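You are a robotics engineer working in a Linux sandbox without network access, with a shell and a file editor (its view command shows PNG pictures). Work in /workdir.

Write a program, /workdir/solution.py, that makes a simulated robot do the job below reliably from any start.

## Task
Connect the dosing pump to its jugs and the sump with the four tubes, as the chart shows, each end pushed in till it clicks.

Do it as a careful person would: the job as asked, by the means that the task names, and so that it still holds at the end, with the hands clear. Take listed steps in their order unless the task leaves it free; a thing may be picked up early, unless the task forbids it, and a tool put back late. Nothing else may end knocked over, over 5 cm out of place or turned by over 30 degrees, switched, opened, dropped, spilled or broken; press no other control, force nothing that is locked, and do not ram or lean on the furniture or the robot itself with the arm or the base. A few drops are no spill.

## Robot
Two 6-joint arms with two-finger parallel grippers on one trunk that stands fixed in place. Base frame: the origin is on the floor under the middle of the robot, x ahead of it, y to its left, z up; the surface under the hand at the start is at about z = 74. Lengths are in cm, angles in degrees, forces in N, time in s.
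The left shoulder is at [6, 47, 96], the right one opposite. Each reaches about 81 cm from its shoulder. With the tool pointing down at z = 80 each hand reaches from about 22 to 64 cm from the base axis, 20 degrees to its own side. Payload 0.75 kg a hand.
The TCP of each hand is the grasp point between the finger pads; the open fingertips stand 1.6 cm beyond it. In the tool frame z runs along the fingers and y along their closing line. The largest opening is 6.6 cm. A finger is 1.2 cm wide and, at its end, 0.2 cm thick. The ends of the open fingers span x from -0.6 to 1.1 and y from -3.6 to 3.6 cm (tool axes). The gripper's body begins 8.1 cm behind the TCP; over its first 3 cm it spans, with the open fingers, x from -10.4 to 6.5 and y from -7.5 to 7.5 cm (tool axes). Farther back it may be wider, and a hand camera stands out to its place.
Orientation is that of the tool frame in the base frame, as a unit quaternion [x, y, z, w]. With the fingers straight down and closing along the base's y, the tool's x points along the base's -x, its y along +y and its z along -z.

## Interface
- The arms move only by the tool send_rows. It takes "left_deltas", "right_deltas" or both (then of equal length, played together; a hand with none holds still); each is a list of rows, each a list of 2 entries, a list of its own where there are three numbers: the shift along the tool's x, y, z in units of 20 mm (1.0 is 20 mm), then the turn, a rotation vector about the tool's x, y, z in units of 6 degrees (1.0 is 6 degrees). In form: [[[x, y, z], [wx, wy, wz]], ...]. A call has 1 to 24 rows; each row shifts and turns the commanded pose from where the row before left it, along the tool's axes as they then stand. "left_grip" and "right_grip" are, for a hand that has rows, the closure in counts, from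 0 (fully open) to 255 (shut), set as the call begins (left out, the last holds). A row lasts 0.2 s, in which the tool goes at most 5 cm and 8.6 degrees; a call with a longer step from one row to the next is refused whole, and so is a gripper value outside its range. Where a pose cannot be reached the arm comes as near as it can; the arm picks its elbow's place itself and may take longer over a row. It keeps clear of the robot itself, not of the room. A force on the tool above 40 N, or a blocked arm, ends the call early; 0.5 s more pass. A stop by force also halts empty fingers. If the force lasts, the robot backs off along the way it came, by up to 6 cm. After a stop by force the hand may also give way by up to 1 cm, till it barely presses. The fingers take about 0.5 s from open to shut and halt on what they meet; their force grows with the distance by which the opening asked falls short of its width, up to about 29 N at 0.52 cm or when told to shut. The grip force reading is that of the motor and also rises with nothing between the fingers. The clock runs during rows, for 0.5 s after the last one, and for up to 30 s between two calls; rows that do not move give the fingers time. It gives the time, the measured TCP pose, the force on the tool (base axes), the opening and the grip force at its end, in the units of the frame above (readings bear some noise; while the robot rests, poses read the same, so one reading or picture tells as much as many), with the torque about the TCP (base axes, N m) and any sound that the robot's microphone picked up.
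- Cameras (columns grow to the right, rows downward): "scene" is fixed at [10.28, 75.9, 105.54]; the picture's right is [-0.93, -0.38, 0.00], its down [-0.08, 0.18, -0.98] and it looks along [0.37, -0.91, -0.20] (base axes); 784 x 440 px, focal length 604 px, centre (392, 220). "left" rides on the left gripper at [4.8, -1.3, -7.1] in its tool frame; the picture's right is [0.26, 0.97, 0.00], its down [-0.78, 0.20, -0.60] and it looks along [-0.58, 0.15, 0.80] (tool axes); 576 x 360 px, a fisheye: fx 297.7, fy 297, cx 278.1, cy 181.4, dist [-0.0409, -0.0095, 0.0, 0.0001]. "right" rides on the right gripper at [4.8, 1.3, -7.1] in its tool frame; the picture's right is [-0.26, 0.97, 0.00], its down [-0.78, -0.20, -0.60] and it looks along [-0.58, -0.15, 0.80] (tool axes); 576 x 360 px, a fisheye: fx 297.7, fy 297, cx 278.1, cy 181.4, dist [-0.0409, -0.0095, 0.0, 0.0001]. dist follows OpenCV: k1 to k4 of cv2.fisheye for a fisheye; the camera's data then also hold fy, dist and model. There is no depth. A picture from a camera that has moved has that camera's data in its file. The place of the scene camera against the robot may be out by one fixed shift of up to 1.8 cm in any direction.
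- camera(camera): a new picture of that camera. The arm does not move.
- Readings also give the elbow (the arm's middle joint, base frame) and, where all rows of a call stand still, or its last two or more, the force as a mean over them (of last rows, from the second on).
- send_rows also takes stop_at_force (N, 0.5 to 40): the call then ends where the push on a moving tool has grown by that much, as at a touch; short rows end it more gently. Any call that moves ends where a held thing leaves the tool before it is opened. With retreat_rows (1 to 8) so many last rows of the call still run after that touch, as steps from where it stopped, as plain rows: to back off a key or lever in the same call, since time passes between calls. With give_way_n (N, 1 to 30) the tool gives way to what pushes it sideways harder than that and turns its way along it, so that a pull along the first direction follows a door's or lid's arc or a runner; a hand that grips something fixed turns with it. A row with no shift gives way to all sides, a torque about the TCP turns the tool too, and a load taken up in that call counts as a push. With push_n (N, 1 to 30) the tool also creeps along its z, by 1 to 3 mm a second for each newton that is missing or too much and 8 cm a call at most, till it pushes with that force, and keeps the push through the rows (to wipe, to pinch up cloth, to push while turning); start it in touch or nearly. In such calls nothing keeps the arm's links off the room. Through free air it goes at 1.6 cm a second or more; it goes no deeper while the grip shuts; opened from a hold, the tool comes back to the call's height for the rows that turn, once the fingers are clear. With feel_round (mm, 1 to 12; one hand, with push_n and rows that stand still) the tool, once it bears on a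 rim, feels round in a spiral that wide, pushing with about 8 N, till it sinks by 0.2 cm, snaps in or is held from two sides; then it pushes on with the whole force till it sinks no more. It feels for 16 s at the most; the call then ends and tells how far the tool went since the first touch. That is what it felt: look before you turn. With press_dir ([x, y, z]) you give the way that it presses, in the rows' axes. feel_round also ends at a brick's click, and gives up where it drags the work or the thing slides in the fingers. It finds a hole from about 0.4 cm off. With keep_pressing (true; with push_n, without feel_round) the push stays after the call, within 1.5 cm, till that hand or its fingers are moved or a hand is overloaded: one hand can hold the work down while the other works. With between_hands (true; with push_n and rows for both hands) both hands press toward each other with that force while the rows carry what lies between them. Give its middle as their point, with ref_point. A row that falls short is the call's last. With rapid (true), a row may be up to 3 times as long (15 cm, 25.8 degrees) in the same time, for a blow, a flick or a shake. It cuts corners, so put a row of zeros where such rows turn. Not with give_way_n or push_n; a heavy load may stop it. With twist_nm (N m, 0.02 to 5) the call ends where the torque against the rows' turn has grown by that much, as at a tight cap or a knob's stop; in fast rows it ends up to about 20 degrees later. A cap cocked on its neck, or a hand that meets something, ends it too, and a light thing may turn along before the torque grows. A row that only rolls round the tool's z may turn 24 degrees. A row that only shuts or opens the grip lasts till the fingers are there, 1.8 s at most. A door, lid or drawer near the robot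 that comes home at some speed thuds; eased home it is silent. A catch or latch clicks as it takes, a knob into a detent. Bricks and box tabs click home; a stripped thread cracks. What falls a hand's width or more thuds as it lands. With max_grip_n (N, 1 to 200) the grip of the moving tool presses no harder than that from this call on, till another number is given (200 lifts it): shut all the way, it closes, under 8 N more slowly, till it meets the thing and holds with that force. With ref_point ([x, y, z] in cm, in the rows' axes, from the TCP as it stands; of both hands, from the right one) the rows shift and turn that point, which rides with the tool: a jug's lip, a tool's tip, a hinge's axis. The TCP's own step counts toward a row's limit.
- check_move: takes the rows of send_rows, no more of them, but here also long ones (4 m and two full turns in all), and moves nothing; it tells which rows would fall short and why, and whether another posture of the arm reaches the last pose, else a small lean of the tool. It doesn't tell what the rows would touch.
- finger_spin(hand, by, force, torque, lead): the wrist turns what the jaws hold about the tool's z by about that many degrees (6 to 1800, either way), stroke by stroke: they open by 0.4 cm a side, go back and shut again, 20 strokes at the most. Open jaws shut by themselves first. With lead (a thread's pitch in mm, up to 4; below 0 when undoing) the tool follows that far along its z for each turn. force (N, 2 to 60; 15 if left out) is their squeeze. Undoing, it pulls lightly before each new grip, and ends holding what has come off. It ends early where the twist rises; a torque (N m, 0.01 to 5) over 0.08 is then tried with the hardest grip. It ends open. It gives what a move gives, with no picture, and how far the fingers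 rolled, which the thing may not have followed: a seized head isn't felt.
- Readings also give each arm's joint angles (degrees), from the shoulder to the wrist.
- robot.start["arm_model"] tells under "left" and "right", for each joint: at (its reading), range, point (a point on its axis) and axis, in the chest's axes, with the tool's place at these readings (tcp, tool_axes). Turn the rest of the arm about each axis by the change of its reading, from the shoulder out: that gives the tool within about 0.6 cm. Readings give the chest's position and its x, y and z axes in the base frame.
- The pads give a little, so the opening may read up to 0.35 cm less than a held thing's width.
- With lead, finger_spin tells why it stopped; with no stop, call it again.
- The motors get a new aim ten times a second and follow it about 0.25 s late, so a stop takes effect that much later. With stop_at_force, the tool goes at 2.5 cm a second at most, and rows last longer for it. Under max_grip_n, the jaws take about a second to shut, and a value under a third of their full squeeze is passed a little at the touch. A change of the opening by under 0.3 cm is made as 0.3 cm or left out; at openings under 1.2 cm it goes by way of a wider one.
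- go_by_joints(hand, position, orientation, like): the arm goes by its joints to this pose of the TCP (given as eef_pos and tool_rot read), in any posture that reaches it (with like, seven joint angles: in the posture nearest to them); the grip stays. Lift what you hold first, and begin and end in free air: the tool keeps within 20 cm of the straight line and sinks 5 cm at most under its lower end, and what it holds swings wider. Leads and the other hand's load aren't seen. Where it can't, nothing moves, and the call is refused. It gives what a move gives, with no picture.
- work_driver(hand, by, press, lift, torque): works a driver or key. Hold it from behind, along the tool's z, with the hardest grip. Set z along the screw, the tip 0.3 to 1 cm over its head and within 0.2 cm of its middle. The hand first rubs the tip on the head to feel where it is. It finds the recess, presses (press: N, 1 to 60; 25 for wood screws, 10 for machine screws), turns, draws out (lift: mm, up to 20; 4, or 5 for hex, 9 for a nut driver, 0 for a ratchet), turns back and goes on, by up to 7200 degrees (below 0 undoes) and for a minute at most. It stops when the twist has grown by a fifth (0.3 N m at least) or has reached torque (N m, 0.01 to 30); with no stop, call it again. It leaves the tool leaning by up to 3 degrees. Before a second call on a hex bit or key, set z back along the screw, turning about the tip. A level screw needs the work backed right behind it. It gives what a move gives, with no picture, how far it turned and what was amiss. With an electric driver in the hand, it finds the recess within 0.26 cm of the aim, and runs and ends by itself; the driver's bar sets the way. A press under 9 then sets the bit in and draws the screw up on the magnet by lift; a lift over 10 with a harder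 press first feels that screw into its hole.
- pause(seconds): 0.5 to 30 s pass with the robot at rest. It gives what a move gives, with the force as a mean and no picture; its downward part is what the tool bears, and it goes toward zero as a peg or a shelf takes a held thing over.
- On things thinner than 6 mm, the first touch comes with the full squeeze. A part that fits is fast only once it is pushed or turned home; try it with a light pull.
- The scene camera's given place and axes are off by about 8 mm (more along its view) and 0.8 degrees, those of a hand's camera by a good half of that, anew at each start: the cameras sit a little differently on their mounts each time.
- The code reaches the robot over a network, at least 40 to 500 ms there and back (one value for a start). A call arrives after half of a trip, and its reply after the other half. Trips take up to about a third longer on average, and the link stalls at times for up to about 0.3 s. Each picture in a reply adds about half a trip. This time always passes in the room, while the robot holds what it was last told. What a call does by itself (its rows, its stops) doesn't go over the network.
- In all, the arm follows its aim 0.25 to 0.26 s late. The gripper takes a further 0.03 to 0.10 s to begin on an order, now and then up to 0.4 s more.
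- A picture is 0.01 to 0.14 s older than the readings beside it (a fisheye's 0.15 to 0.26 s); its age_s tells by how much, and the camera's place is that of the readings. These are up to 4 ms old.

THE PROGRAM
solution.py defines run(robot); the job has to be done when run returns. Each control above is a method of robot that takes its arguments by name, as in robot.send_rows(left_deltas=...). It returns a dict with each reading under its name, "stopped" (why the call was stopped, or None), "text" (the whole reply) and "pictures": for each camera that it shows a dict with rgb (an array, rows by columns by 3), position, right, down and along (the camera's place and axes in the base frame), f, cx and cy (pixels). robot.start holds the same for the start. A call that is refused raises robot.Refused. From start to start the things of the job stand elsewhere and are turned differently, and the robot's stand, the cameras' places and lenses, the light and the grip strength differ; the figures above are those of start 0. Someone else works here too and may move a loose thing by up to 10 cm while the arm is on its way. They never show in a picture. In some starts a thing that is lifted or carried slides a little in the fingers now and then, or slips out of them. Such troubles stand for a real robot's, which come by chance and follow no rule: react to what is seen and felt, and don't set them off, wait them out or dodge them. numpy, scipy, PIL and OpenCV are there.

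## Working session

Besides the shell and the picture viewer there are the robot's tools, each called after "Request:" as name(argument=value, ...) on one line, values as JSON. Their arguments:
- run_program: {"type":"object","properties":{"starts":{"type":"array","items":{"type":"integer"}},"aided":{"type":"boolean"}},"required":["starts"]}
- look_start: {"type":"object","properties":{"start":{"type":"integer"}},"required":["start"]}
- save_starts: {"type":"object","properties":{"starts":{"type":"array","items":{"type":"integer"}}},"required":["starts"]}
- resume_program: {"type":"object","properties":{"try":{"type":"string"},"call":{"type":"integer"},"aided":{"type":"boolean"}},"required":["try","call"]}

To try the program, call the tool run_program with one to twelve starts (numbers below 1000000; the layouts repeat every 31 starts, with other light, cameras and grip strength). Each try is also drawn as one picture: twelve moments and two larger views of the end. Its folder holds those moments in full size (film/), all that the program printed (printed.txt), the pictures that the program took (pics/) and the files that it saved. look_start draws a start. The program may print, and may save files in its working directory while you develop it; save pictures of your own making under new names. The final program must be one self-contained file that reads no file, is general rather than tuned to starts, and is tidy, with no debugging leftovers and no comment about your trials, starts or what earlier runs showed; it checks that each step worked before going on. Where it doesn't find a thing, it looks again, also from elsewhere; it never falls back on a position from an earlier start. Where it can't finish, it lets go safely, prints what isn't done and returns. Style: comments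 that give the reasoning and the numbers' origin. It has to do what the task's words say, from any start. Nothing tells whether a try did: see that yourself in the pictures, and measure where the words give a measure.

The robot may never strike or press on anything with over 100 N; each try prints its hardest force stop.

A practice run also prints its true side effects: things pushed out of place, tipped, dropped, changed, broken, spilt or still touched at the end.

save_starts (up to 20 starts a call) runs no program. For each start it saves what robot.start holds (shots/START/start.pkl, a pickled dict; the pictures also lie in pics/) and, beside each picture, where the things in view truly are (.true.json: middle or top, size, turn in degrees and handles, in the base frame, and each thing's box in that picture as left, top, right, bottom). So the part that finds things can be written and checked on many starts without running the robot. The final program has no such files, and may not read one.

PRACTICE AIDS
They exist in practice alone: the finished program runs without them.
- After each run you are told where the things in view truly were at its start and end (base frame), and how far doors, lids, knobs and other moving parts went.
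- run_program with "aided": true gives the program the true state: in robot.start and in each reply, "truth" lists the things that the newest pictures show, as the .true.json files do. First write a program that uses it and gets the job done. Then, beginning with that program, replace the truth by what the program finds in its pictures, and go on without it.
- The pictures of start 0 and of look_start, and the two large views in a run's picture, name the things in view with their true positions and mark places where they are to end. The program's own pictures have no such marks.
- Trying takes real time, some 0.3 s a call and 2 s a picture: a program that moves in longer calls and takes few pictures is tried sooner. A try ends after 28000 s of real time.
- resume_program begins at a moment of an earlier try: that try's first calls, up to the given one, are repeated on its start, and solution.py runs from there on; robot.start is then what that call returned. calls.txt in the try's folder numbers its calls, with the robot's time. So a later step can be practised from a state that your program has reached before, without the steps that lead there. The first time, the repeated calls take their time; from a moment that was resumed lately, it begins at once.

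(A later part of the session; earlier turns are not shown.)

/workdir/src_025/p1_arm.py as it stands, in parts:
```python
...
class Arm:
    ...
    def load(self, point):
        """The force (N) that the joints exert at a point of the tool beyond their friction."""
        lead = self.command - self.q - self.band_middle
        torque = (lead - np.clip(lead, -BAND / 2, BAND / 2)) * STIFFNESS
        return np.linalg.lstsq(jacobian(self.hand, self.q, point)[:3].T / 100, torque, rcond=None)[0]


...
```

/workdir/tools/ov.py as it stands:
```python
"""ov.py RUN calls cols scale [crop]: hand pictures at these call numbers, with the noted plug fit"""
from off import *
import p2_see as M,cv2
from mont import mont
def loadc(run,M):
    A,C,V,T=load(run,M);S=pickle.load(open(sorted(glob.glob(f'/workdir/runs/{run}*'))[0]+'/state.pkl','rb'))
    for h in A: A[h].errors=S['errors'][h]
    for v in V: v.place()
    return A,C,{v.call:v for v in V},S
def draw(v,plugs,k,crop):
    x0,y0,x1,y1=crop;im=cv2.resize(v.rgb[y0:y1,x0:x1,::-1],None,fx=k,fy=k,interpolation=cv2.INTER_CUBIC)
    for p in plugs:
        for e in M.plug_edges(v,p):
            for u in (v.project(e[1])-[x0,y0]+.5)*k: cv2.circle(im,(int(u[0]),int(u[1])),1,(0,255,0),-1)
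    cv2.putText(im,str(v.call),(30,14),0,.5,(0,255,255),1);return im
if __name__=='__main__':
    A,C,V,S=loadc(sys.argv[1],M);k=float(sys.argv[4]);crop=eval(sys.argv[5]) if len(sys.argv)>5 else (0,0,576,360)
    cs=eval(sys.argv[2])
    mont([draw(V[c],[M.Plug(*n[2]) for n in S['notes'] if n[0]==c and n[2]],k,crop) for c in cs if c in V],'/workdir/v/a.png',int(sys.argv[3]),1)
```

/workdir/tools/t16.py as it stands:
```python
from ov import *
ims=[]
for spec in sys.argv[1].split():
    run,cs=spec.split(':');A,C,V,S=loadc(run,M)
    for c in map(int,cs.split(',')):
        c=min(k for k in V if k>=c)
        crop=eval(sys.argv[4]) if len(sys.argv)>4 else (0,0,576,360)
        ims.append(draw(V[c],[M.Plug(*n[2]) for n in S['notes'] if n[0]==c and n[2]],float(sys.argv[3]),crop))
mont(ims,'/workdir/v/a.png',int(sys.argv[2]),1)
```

Request:
run_program(starts=[392,423,454,330,485], aided=true)

```text
start 392: the program ran to its end; ended at 922 s after 451 calls; force stops 0; side effects: none; picture: runs/046_start392/film.png
truly, at the start (base frame, cm): red dosing tube middle [35.5, 1.0, 75.0]; red tube plug middle [32.6, -10.3, 74.8], turned 1.0 degrees; red tube plug middle [37.3, -10.3, 74.8], turned 0.0 degrees; blue dosing tube middle [38.0, 12.7, 74.3]; blue tube plug middle [32.1, 2.7, 74.8], turned 160.0 degrees; blue tube plug middle [36.4, 1.1, 74.8], turned -16.0 degrees; red dosing tube middle [31.9, -30.0, 74.4]; red tube plug middle [29.8, -18.4, 74.8], turned 1.0 degrees; red tube plug middle [34.4, -18.5, 74.8], turned 177.0 degrees; blue dosing tube middle [40.3, -29.4, 74.4]; blue tube plug middle [39.6, -17.7, 74.8], turned 170.0 degrees; blue tube plug middle [44.2, -18.3, 74.8], turned -5.0 degrees; buffer jug middle [54.5, 7.5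, 79.9], turned -90.0 degrees; twin dosing pump middle [53.7, -8.8, 78.0], turned -84.0 degrees; calcium jug middle [63.0, 19.0, 79.9], turned -72.0 degrees; nano sump middle [55.5, -32.2, 79.3], turned -79.0 degrees
truly, at the end (base frame, cm): red dosing tube middle [57.4, 5.4, 93.0]; red tube plug middle [60.2, 18.0, 85.8], turned 70.0 degrees; red tube plug middle [49.3, -2.4, 83.1], turned -168.0 degrees; blue dosing tube middle [53.9, -2.6, 90.9]; blue tube plug middle [50.3, -11.9, 83.2], turned -135.0 degrees; blue tube plug middle [51.5, 7.4, 85.8], turned 82.0 degrees; red dosing tube middle [53.6, -16.7, 93.6]; red tube plug middle [50.2, -28.0, 85.8], turned 110.0 degrees; blue dosing tube middle [53.3, -22.8, 92.6]; blue tube plug middle [51.3, -34.2, 85.8], turned 110.0 degrees; blue tube plug middle [50.8, -16.2, 83.1], turned -17.0 degrees; nano sump middle [55.5, -32.2, 79.3], turned -79.0 degrees
calls 452 taken 8 t 1389 cpu 42

start 423: the program ran to its end; ended at 787 s after 432 calls; force stops 1, the hardest at 53 N; side effects: none; picture: runs/046_start423/film.png
truly, at the start (base frame, cm): red dosing tube middle [35.5, 1.0, 75.0]; red tube plug middle [32.6, -10.3, 74.8], turned 1.0 degrees; red tube plug middle [37.3, -10.3, 74.8], turned 0.0 degrees; blue dosing tube middle [38.0, 12.7, 74.3]; blue tube plug middle [32.1, 2.7, 74.8], turned 160.0 degrees; blue tube plug middle [36.4, 1.1, 74.8], turned -16.0 degrees; red dosing tube middle [31.9, -30.0, 74.4]; red tube plug middle [29.8, -18.4, 74.8], turned 1.0 degrees; red tube plug middle [34.4, -18.5, 74.8], turned 177.0 degrees; blue dosing tube middle [40.3, -29.4, 74.4]; blue tube plug middle [39.6, -17.7, 74.8], turned 170.0 degrees; blue tube plug middle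 [44.2, -18.3, 74.8], turned -5.0 degrees; buffer jug middle [54.5, 7.5, 79.9], turned -90.0 degrees; nano sump middle [55.5, -32.2, 79.3], turned -79.0 degrees; twin dosing pump middle [53.7, -8.8, 78.0], turned -84.0 degrees; calcium jug middle [63.0, 19.0, 79.9], turned -72.0 degrees
truly, at the end (base frame, cm): red dosing tube middle [57.8, 5.1, 92.5]; red tube plug middle [60.2, 18.1, 85.7], turned 58.0 degrees; red tube plug middle [49.4, -2.4, 83.1], turned -178.0 degrees; blue dosing tube middle [54.3, -2.6, 89.2]; blue tube plug middle [50.5, -11.9, 83.2], turned -95.0 degrees; blue tube plug middle [51.6, 7.4, 85.7], turned 82.0 degrees; red dosing tube middle [53.7, -16.8, 93.5]; red tube plug middle [50.1, -28.0, 85.7], turned 108.0 degrees; red tube plug middle [49.9, -6.6, 83.2], turned -25.0 degrees; blue dosing tube middle [53.5, -22.9, 92.6]; blue tube plug middle [51.3, -34.3, 85.8], turned 108.0 degrees; blue tube plug middle [51.0, -16.1, 83.2], turned -28.0 degrees; nano sump middle [55.5, -32.2, 79.3], turned -79.0 degrees
calls 433 taken 8 t 1237 cpu 47

start 454: the program ran to its end; ended at 750 s after 439 calls; force stops 0; side effects: none; picture: runs/046_start454/film.png
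truly, at the start (base frame, cm): red dosing tube middle [35.5, 1.0, 75.0]; red tube plug middle [32.6, -10.3, 74.8], turned 1.0 degrees; red tube plug middle [37.3, -10.3, 74.8], turned 0.0 degrees; blue dosing tube middle [38.0, 12.7, 74.3]; blue tube plug middle [32.1, 2.7, 74.8], turned 160.0 degrees; blue tube plug middle [36.4, 1.1, 74.8], turned -16.0 degrees; red dosing tube middle [31.9, -30.0, 74.4]; red tube plug middle [29.8, -18.4, 74.8], turned 1.0 degrees; red tube plug middle [34.4, -18.5, 74.8], turned 177.0 degrees; blue dosing tube middle [40.3, -29.4, 74.4]; blue tube plug middle [39.6, -17.7, 74.8], turned 170.0 degrees; blue tube plug middle [44.2, -18.3, 74.8], turned -5.0 degrees; buffer jug middle [54.5, 7.5, 79.9], turned -90.0 degrees; nano sump middle [55.5, -32.2, 79.3], turned -79.0 degrees; twin dosing pump middle [53.7, -8.8, 78.0], turned -84.0 degrees; calcium jug middle [63.0, 19.0, 79.9], turned -72.0 degrees
truly, at the end (base frame, cm): red dosing tube middle [57.5, 5.2, 92.8]; red tube plug middle [60.2, 18.1, 85.8], turned 65.0 degrees; red tube plug middle [49.4, -2.4, 83.2], turned 157.0 degrees; blue dosing tube middle [46.1, -2.1, 86.1]; blue tube plug middle [50.5, -11.9, 83.2], turned -123.0 degrees; blue tube plug middle [51.5, 7.4, 85.7], turned 71.0 degrees; red dosing tube middle [53.5, -17.0, 93.7]; blue dosing tube middle [53.4, -22.6, 92.9]; blue tube plug middle [51.3, -34.2, 85.7], turned 102.0 degrees; blue tube plug middle [51.0, -16.1, 83.2], turned -29.0 degrees; nano sump middle [55.5, -32.2, 79.3], turned -79.0 degrees
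calls 440 taken 8 t 1232 cpu 43

start 330: the program ran to its end; ended at 887 s after 450 calls; force stops 0; side effects: none; picture: runs/046_start330/film.png
truly, at the start (base frame, cm): red dosing tube middle [35.5, 1.0, 75.0]; red tube plug middle [32.6, -10.3, 74.8], turned 1.0 degrees; red tube plug middle [37.3, -10.3, 74.8], turned 0.0 degrees; blue dosing tube middle [38.0, 12.7, 74.3]; blue tube plug middle [32.1, 2.7, 74.8], turned 160.0 degrees; blue tube plug middle [36.4, 1.1, 74.8], turned -16.0 degrees; red dosing tube middle [31.9, -30.0, 74.4]; red tube plug middle [29.8, -18.4, 74.8], turned 1.0 degrees; red tube plug middle [34.4, -18.5, 74.8], turned 177.0 degrees; blue dosing tube middle [40.3, -29.4, 74.4]; blue tube plug middle [39.6, -17.7, 74.8], turned 170.0 degrees; blue tube plug middle [44.2, -18.3, 74.8], turned -5.0 degrees; nano sump middle [55.5, -32.2, 79.3], turned -79.0 degrees; buffer jug middle [54.5, 7.5, 79.9], turned -90.0 degrees; twin dosing pump middle [53.7, -8.8, 78.0], turned -84.0 degrees; calcium jug middle [63.0, 19.0, 79.9], turned -72.0 degrees
truly, at the end (base frame, cm): red dosing tube middle [57.7, 5.1, 92.6]; red tube plug middle [60.2, 18.0, 85.7], turned 58.0 degrees; red tube plug middle [49.4, -2.4, 83.1], turned -177.0 degrees; blue dosing tube middle [45.9, -1.6, 85.7]; blue tube plug middle [50.5, -11.9, 83.2], turned -128.0 degrees; blue tube plug middle [51.5, 7.5, 85.7], turned 69.0 degrees; red dosing tube middle [52.8, -16.0, 93.4]; red tube plug middle [50.1, -27.9, 85.8], turned 115.0 degrees; red tube plug middle [49.9, -6.6, 83.1], turned -15.0 degrees; blue dosing tube middle [54.2, -23.7, 94.1]; blue tube plug middle [51.3, -34.2, 85.8], turned 87.0 degrees; blue tube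 plug middle [51.0, -16.1, 83.2], turned -19.0 degrees; nano sump middle [55.5, -32.2, 79.3], turned -79.0 degrees
calls 451 taken 8 t 1433 cpu 41

start 485: the program ran to its end; ended at 745 s after 408 calls; force stops 0; side effects: none; picture: runs/046_start485/film.png
truly, at the start (base frame, cm): red dosing tube middle [35.5, 1.0, 75.0]; red tube plug middle [32.6, -10.3, 74.8], turned 1.0 degrees; red tube plug middle [37.3, -10.3, 74.8], turned 0.0 degrees; blue dosing tube middle [38.0, 12.7, 74.3]; blue tube plug middle [32.1, 2.7, 74.8], turned 160.0 degrees; blue tube plug middle [36.4, 1.1, 74.8], turned -16.0 degrees; red dosing tube middle [31.9, -30.0, 74.4]; red tube plug middle [29.8, -18.4, 74.8], turned 1.0 degrees; red tube plug middle [34.4, -18.5, 74.8], turned 177.0 degrees; blue dosing tube middle [40.3, -29.4, 74.4]; blue tube plug middle [39.6, -17.7, 74.8], turned 170.0 degrees; blue tube plug middle [44.2, -18.3, 74.8], turned -5.0 degrees; nano sump middle [55.5, -32.2, 79.3], turned -79.0 degrees; buffer jug middle [54.5, 7.5, 79.9], turned -90.0 degrees; twin dosing pump middle [53.7, -8.8, 78.0], turned -84.0 degrees; tubing chart middle [75.6, -18.4, 87.3], turned -88.0 degrees
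truly, at the end (base frame, cm): red dosing tube middle [57.6, 5.3, 92.8]; red tube plug middle [60.2, 18.1, 85.7], turned 68.0 degrees; red tube plug middle [49.4, -2.4, 83.1], turned -171.0 degrees; blue dosing tube middle [45.9, -1.7, 85.7]; blue tube plug middle [50.4, -11.9, 83.2], turned -133.0 degrees; blue tube plug middle [51.5, 7.4, 85.8], turned 69.0 degrees; red dosing tube middle [53.4, -16.6, 93.6]; red tube plug middle [50.2, -28.0, 85.7], turned 109.0 degrees; red tube plug middle [49.9, -6.6, 83.1], turned -16.0 degrees; blue dosing tube middle [53.2, -22.8, 92.5]; blue tube plug middle [51.3, -34.3, 85.7], turned 110.0 degrees; blue tube plug middle [50.9, -16.1, 83.1], turned -12.0 degrees; nano sump middle [55.5, -32.2, 79.3], turned -79.0 degrees
calls 409 taken 8 t 1238 cpu 40
```

```bash
cd /workdir; cp v/solution_035.py solution.py; for d in runs/046_*; do echo == $d; grep -E "P:|EXC|lay down|shoulder|way buffer|insert (buffer|pump B in)|way pump B in|way calc" $d/notes.txt | cut -c1-130 | head -20; done
```

```text
== runs/046_start330
61 way buffer jug (0.11 left [36.40 1.69 74.66] [-0.32 -0.95 0.00] (40 0 3.20) True 0.00)
79 insert buffer jug left -110
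109 way pump B in (0.40 right [41.94 -11.89 75.22] [0.16 -0.88 -0.44] (40 10 3.20) True 0)
124 insert pump B in right 70
148 way calcium jug (2.54 left [32.55 -9.65 74.72] [-0.01 -1.00 0.01] (40 0 3.20) True -1.00)
151 P: calcium jug: the plug does not lie as it did
160 way calcium jug (3.77 left [34.63 -1.92 74.81] [0.21 -0.97 0.09] (33 -10 3.20) True -1.00)
290 shoulder 0.35
393 shoulder 0.35
450 P: All eight plugs clicked home.
== runs/046_start392
61 way buffer jug (0.07 left [36.49 1.78 74.79] [-0.31 -0.95 -0.02] (40 0 3.20) True 0.00)
80 insert buffer jug left -100
107 way pump B in (0.19 right [44.02 -2.99 76.47] [-0.54 0.07 -0.84] (40 0 3.20) True 0)
120 P: pump B in: the plug is not in the fingers
132 way pump B in (0.43 right [41.04 -1.97 75.82] [-0.77 0.03 -0.64] (40 -10 3.20) True 0)
146 insert pump B in right 70
167 shoulder 0.35
185 way calcium jug (2.48 left [32.57 -9.60 74.73] [0.02 -1.00 0.01] (40 0 3.20) True -1.00)
188 P: calcium jug: the plug does not lie as it did
199 way calcium jug (3.44 left [34.94 0.47 74.60] [0.22 -0.97 0.05] (40 0 3.20) True -1.00)
451 P: All eight plugs clicked home.
== runs/046_start423
61 way buffer jug (0.07 left [36.39 1.70 74.75] [-0.34 -0.94 0.00] (40 0 3.20) True 0.00)
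80 insert buffer jug left -100
107 way pump B in (0.19 right [41.82 -3.51 76.05] [-0.73 -0.01 -0.68] (40 0 3.20) True 0)
120 lay down [30.00 2.02 74.75] [-0.92 0.39 0.00] (40.06 0)
122 P: pump B in: the right arm stopped: stopped in row 6 (right hand): F at 53 N 
124 lay down [30.00 2.52 74.75] [-0.82 0.57 0.00] (40.06 0)
135 way pump B in (0.22 right [33.94 1.35 75.63] [-0.81 0.14 -0.57] (40 0 3.20) True 0)
150 insert pump B in right 60
173 way calcium jug (2.43 left [32.55 -9.67 74.73] [-0.02 -1.00 0.00] (40 0 3.20) True -1.00)
176 P: calcium jug: the plug does not lie as it did
185 way calcium jug (3.79 left [34.93 -2.83 74.71] [0.30 -0.95 0.05] (40 -10 2.00) True -1.00)
432 P: All eight plugs clicked home.
== runs/046_start454
61 way buffer jug (0.83 left [36.33 1.85 74.44] [-0.32 -0.95 -0.01] (40 0 3.20) True 0.00)
80 insert buffer jug left -110
112 way pump B in (0.46 right [40.44 -11.31 75.46] [0.10 -0.90 -0.42] (40 10 3.20) True 0)
127 insert pump B in right 70
150 way calcium jug (2.43 left [32.51 -9.65 74.70] [-0.00 -1.00 0.00] (40 0 3.20) True -1.00)
153 P: calcium jug: the plug does not lie as it did
164 way calcium jug (3.19 left [34.72 0.55 74.97] [0.25 -0.96 0.10] (33 -10 3.20) True -1.00)
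305 P: pump A out: the plug lies askew in the fingers
439 P: All eight plugs clicked home.
== runs/046_start485
61 way buffer jug (0.07 left [36.38 1.80 74.73] [-0.31 -0.95 -0.02] (40 0 3.20) True 0.00)
79 insert buffer jug left -110
107 way pump B in (1.75 right [39.20 -10.23 75.73] [0.34 -0.79 -0.52] (47 -10 2.40) True 0)
123 insert pump B in right 70
145 way calcium jug (2.43 left [32.53 -9.65 74.74] [0.01 -1.00 0.00] (40 0 3.20) True -1.00)
148 P: calcium jug: the plug does not lie as it did
157 way calcium jug (3.70 left [34.64 -1.01 74.55] [0.24 -0.97 0.06] (40 0 3.20) True -1.00)
408 P: All eight plugs clicked home.
```

```bash
cd /workdir; awk '$1>=107 && $1<=126' runs/046_start423/notes.txt | cut -c1-170; grep -B3 -A1 askew runs/046_start454/notes.txt | cut -c1-170; python - <<'EOF'
import pickle,numpy as np
L=pickle.load(open('/workdir/runs/046_start423/log.pkl','rb'))
for i in range(117,127):
    n,k,r=L[i];print(i,n,[len(b) for a,b in k.items() if 'deltas' in a],r.get('right_eef_pos'),r.get('right_wrist_force'),r.get('right_grip_width'),(r['stopped'] or '')[:30])
EOF
cd tools; python t16.py "046_start423:120 046_start454:305" 2 1
```

```text
107 new? (([41.82 -3.51 76.05] [-0.73 -0.01 -0.68] 0.82))
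107 way pump B in (0.19 right [41.82 -3.51 76.05] [-0.73 -0.01 -0.68] (40 0 3.20) True 0)
110 pick view [-0.03 -0.06 0.40] [-0.71 -0.03 -0.71] 0.94 err[-0.33 0.12 0.53]
112 pick view [0.11 -0.11 -0.20] [-0.73 -0.03 -0.68] 0.86 err[-0.21 0.06 -0.06]
114 down 1.30 0 0.11
115 down 0.50 0 0.12
117 down 0 1 0.33
118 closed 1.22 [-0.44 0.00 0.51] [0.76 0.00 0.65]
120 held [1.16 -0.00 0.26] [0.76 -0.06 0.64] (0.13 0.17 0.24 0.25 0.15 0.46 0.87) err[-0.20 0.07 -0.02]
120 lay down [30.00 2.02 74.75] [-0.92 0.39 0.00] (40.06 0)
122 P: pump B in: the right arm stopped: stopped in row 6 (right hand): F at 53 N 
124 lay down [30.00 2.52 74.75] [-0.82 0.57 0.00] (40.06 0)
302 down 0 1 0.11
303 closed 1.38 [-0.23 0.00 0.73] [0.76 -0.00 0.65]
305 held [-0.28 0.00 0.84] [0.76 0.00 0.65] (0.39 0.37 0.14 0.14 0.24 0.00 0.08) err[0.01 0.03 -0.03]
305 P: pump A out: the plug lies askew in the fingers
314 new? ()
117 send_rows [3] [41.71, -4.32, 76.57] [7.6, 7.9, -2.7] 3.2 
118 send_rows [4] [41.7, -4.32, 76.59] [4.4, 5.3, -0.5] 1.22 
119 send_rows [3] [41.7, -4.38, 80.33] [0.4, -0.6, -4.5] 1.22 
120 camera [] None None None 
121 send_rows [13] [32.85, 2.25, 80.5] [-9.0, -10.9, 17.8] 1.22 
122 send_rows [8] [32.89, 2.55, 80.5] [-5.4, -5.2, 3.6] 1.22 stopped in row 6 (right hand):
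123 send_rows [4] [32.04, 2.52, 79.74] [0.9, 0.8, 2.9] 1.22 
124 send_rows [4] [31.03, 1.96, 82.49] [4.0, 2.8, -4.4] 1.22 
125 send_rows [4] [31.55, 2.14, 78.41] [7.6, 8.7, -4.6] 1.22 
126 send_rows [5] [31.66, 2.18, 76.15] [-5.5, -7.4, 3.8] 1.22 
```

View /workdir/v/a.png

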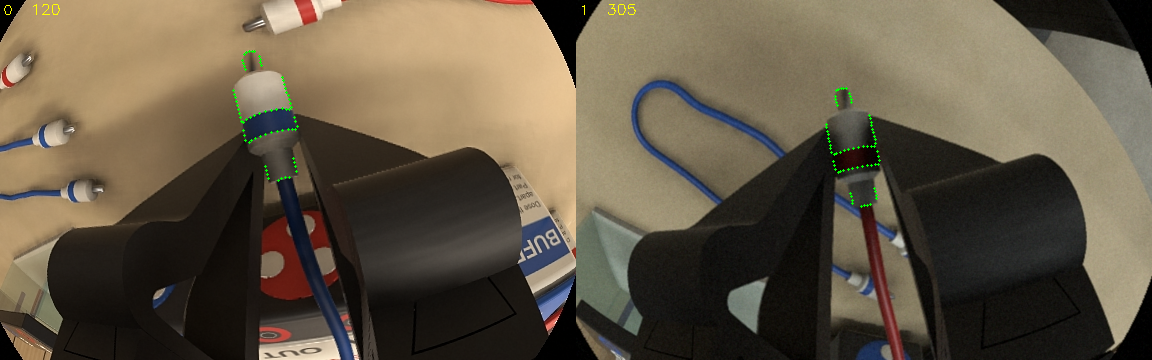

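```bash
cd /workdir && ls -la solution.py final.py v/solution_0*.py && wc -l src/*.py && grep -n "0\.4" src/p4_room.py src/p5_job.py src/p2_see.py src/p3_map.py
```

```text
-rw-r--r-- 1 agent agent 98012 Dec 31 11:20 final.py
-rw-r--r-- 1 agent agent 96128 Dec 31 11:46 solution.py
-rw-r--r-- 1 agent agent 93702 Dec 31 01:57 v/solution_029.py
-rw-r--r-- 1 agent agent 96128 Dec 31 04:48 v/solution_035.py
  312 src/p1_arm.py
  420 src/p2_see.py
  174 src/p3_map.py
  344 src/p4_room.py
  618 src/p5_job.py
 1868 total
src/p4_room.py:89:    points += [(x, y, z) for x, z in ((-11.4, -11.4), (-10.4, -9.2), (-8, -10), (-6, -11), (-8, -13.7))
src/p4_room.py:159:GRIP_ALONG = 0.45
src/p4_room.py:224:                         (0.5, 0.4, 0.08, 10, 2), (*wide, 5, 3, 2, 1.5, 1.5)) for slide, wide, _ in starts]
src/p4_room.py:228:        if plug.score < 0.4:
src/p4_room.py:254:        for slide in (0, 0.14, -0.14, 0.28, -0.28, 0.42, -0.42):
src/p4_room.py:266:        if share < 0.4:
src/p4_room.py:293:                gap = min(gap, body_distance(arm, q, outline) - 0.4)
src/p4_room.py:297:                cost = (reach + low + rest + 2 * near + 6 * shortfall(room.plug_distance(swept, plug), 0.6, -0.4)
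src/p4_room.py:341:                + 2 * shortfall(room.distance(points[~fingers], skip=port), 2.0, 0.4))
src/p5_job.py:81:        sight = axes @ unit(np.array([-0.42, 0.11 * arm.side, 0.9]))
src/p5_job.py:202:            if plug.score < 0.45 or plug.axis @ known.axis < 0.9 or np.linalg.norm(plug.centre - known.centre) > 1.4:
src/p5_job.py:212:        for height, near_enough in ((1.3, 0.4), (0.5, 0.3), (0, 0.08)):
src/p5_job.py:334:        tilts = [turn(hinge * tilt) for tilt in (0, 0.2, 0.4, 0.6)]
src/p5_job.py:371:        if share < 0.4:
src/p2_see.py:23:    return {"red": ramp((red - green) / (red + 20), 0.2, 0.45), "blue": ramp((blue - red) / (blue + 20), 0.08, 0.33)}
src/p2_see.py:209:    looks_right = {True: mean(pale, core) > 1.3 * np.maximum(mean(pale, around), mean(pale, radius < 0.45)),
src/p2_see.py:216:            pattern = ~ring & (radius > 0.4) if on_jug else ring
src/p2_see.py:233:BODY_RADIUS, TAIL_RADIUS, PIN_RADIUS = 0.75, 0.4, 0.26
src/p2_see.py:259:def find_plugs(view, colour, dips=(0,), floor=TABLE, near=None, least=0.4):
src/p2_see.py:265:    pixels = pixels[view.rays(pixels)[:, 2] < -0.4]
src/p2_see.py:295:                     * (0.4 + 0.6 * tube[:, 0]) * (1 - 0.8 * beside.sum(1).clip(0, 1)))
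src/p2_see.py:337:            (view.pale, *flanks(0.45, 1.45, BODY_RADIUS, 9)),
src/p3_map.py:9:ERROR_SPREAD = np.r_[np.radians([1.0, 0.7, 0.7, 3.0, 2.0, 2.0]), [0.4] * 3, np.radians([0.4] * 3), [0.3] * 3]
```

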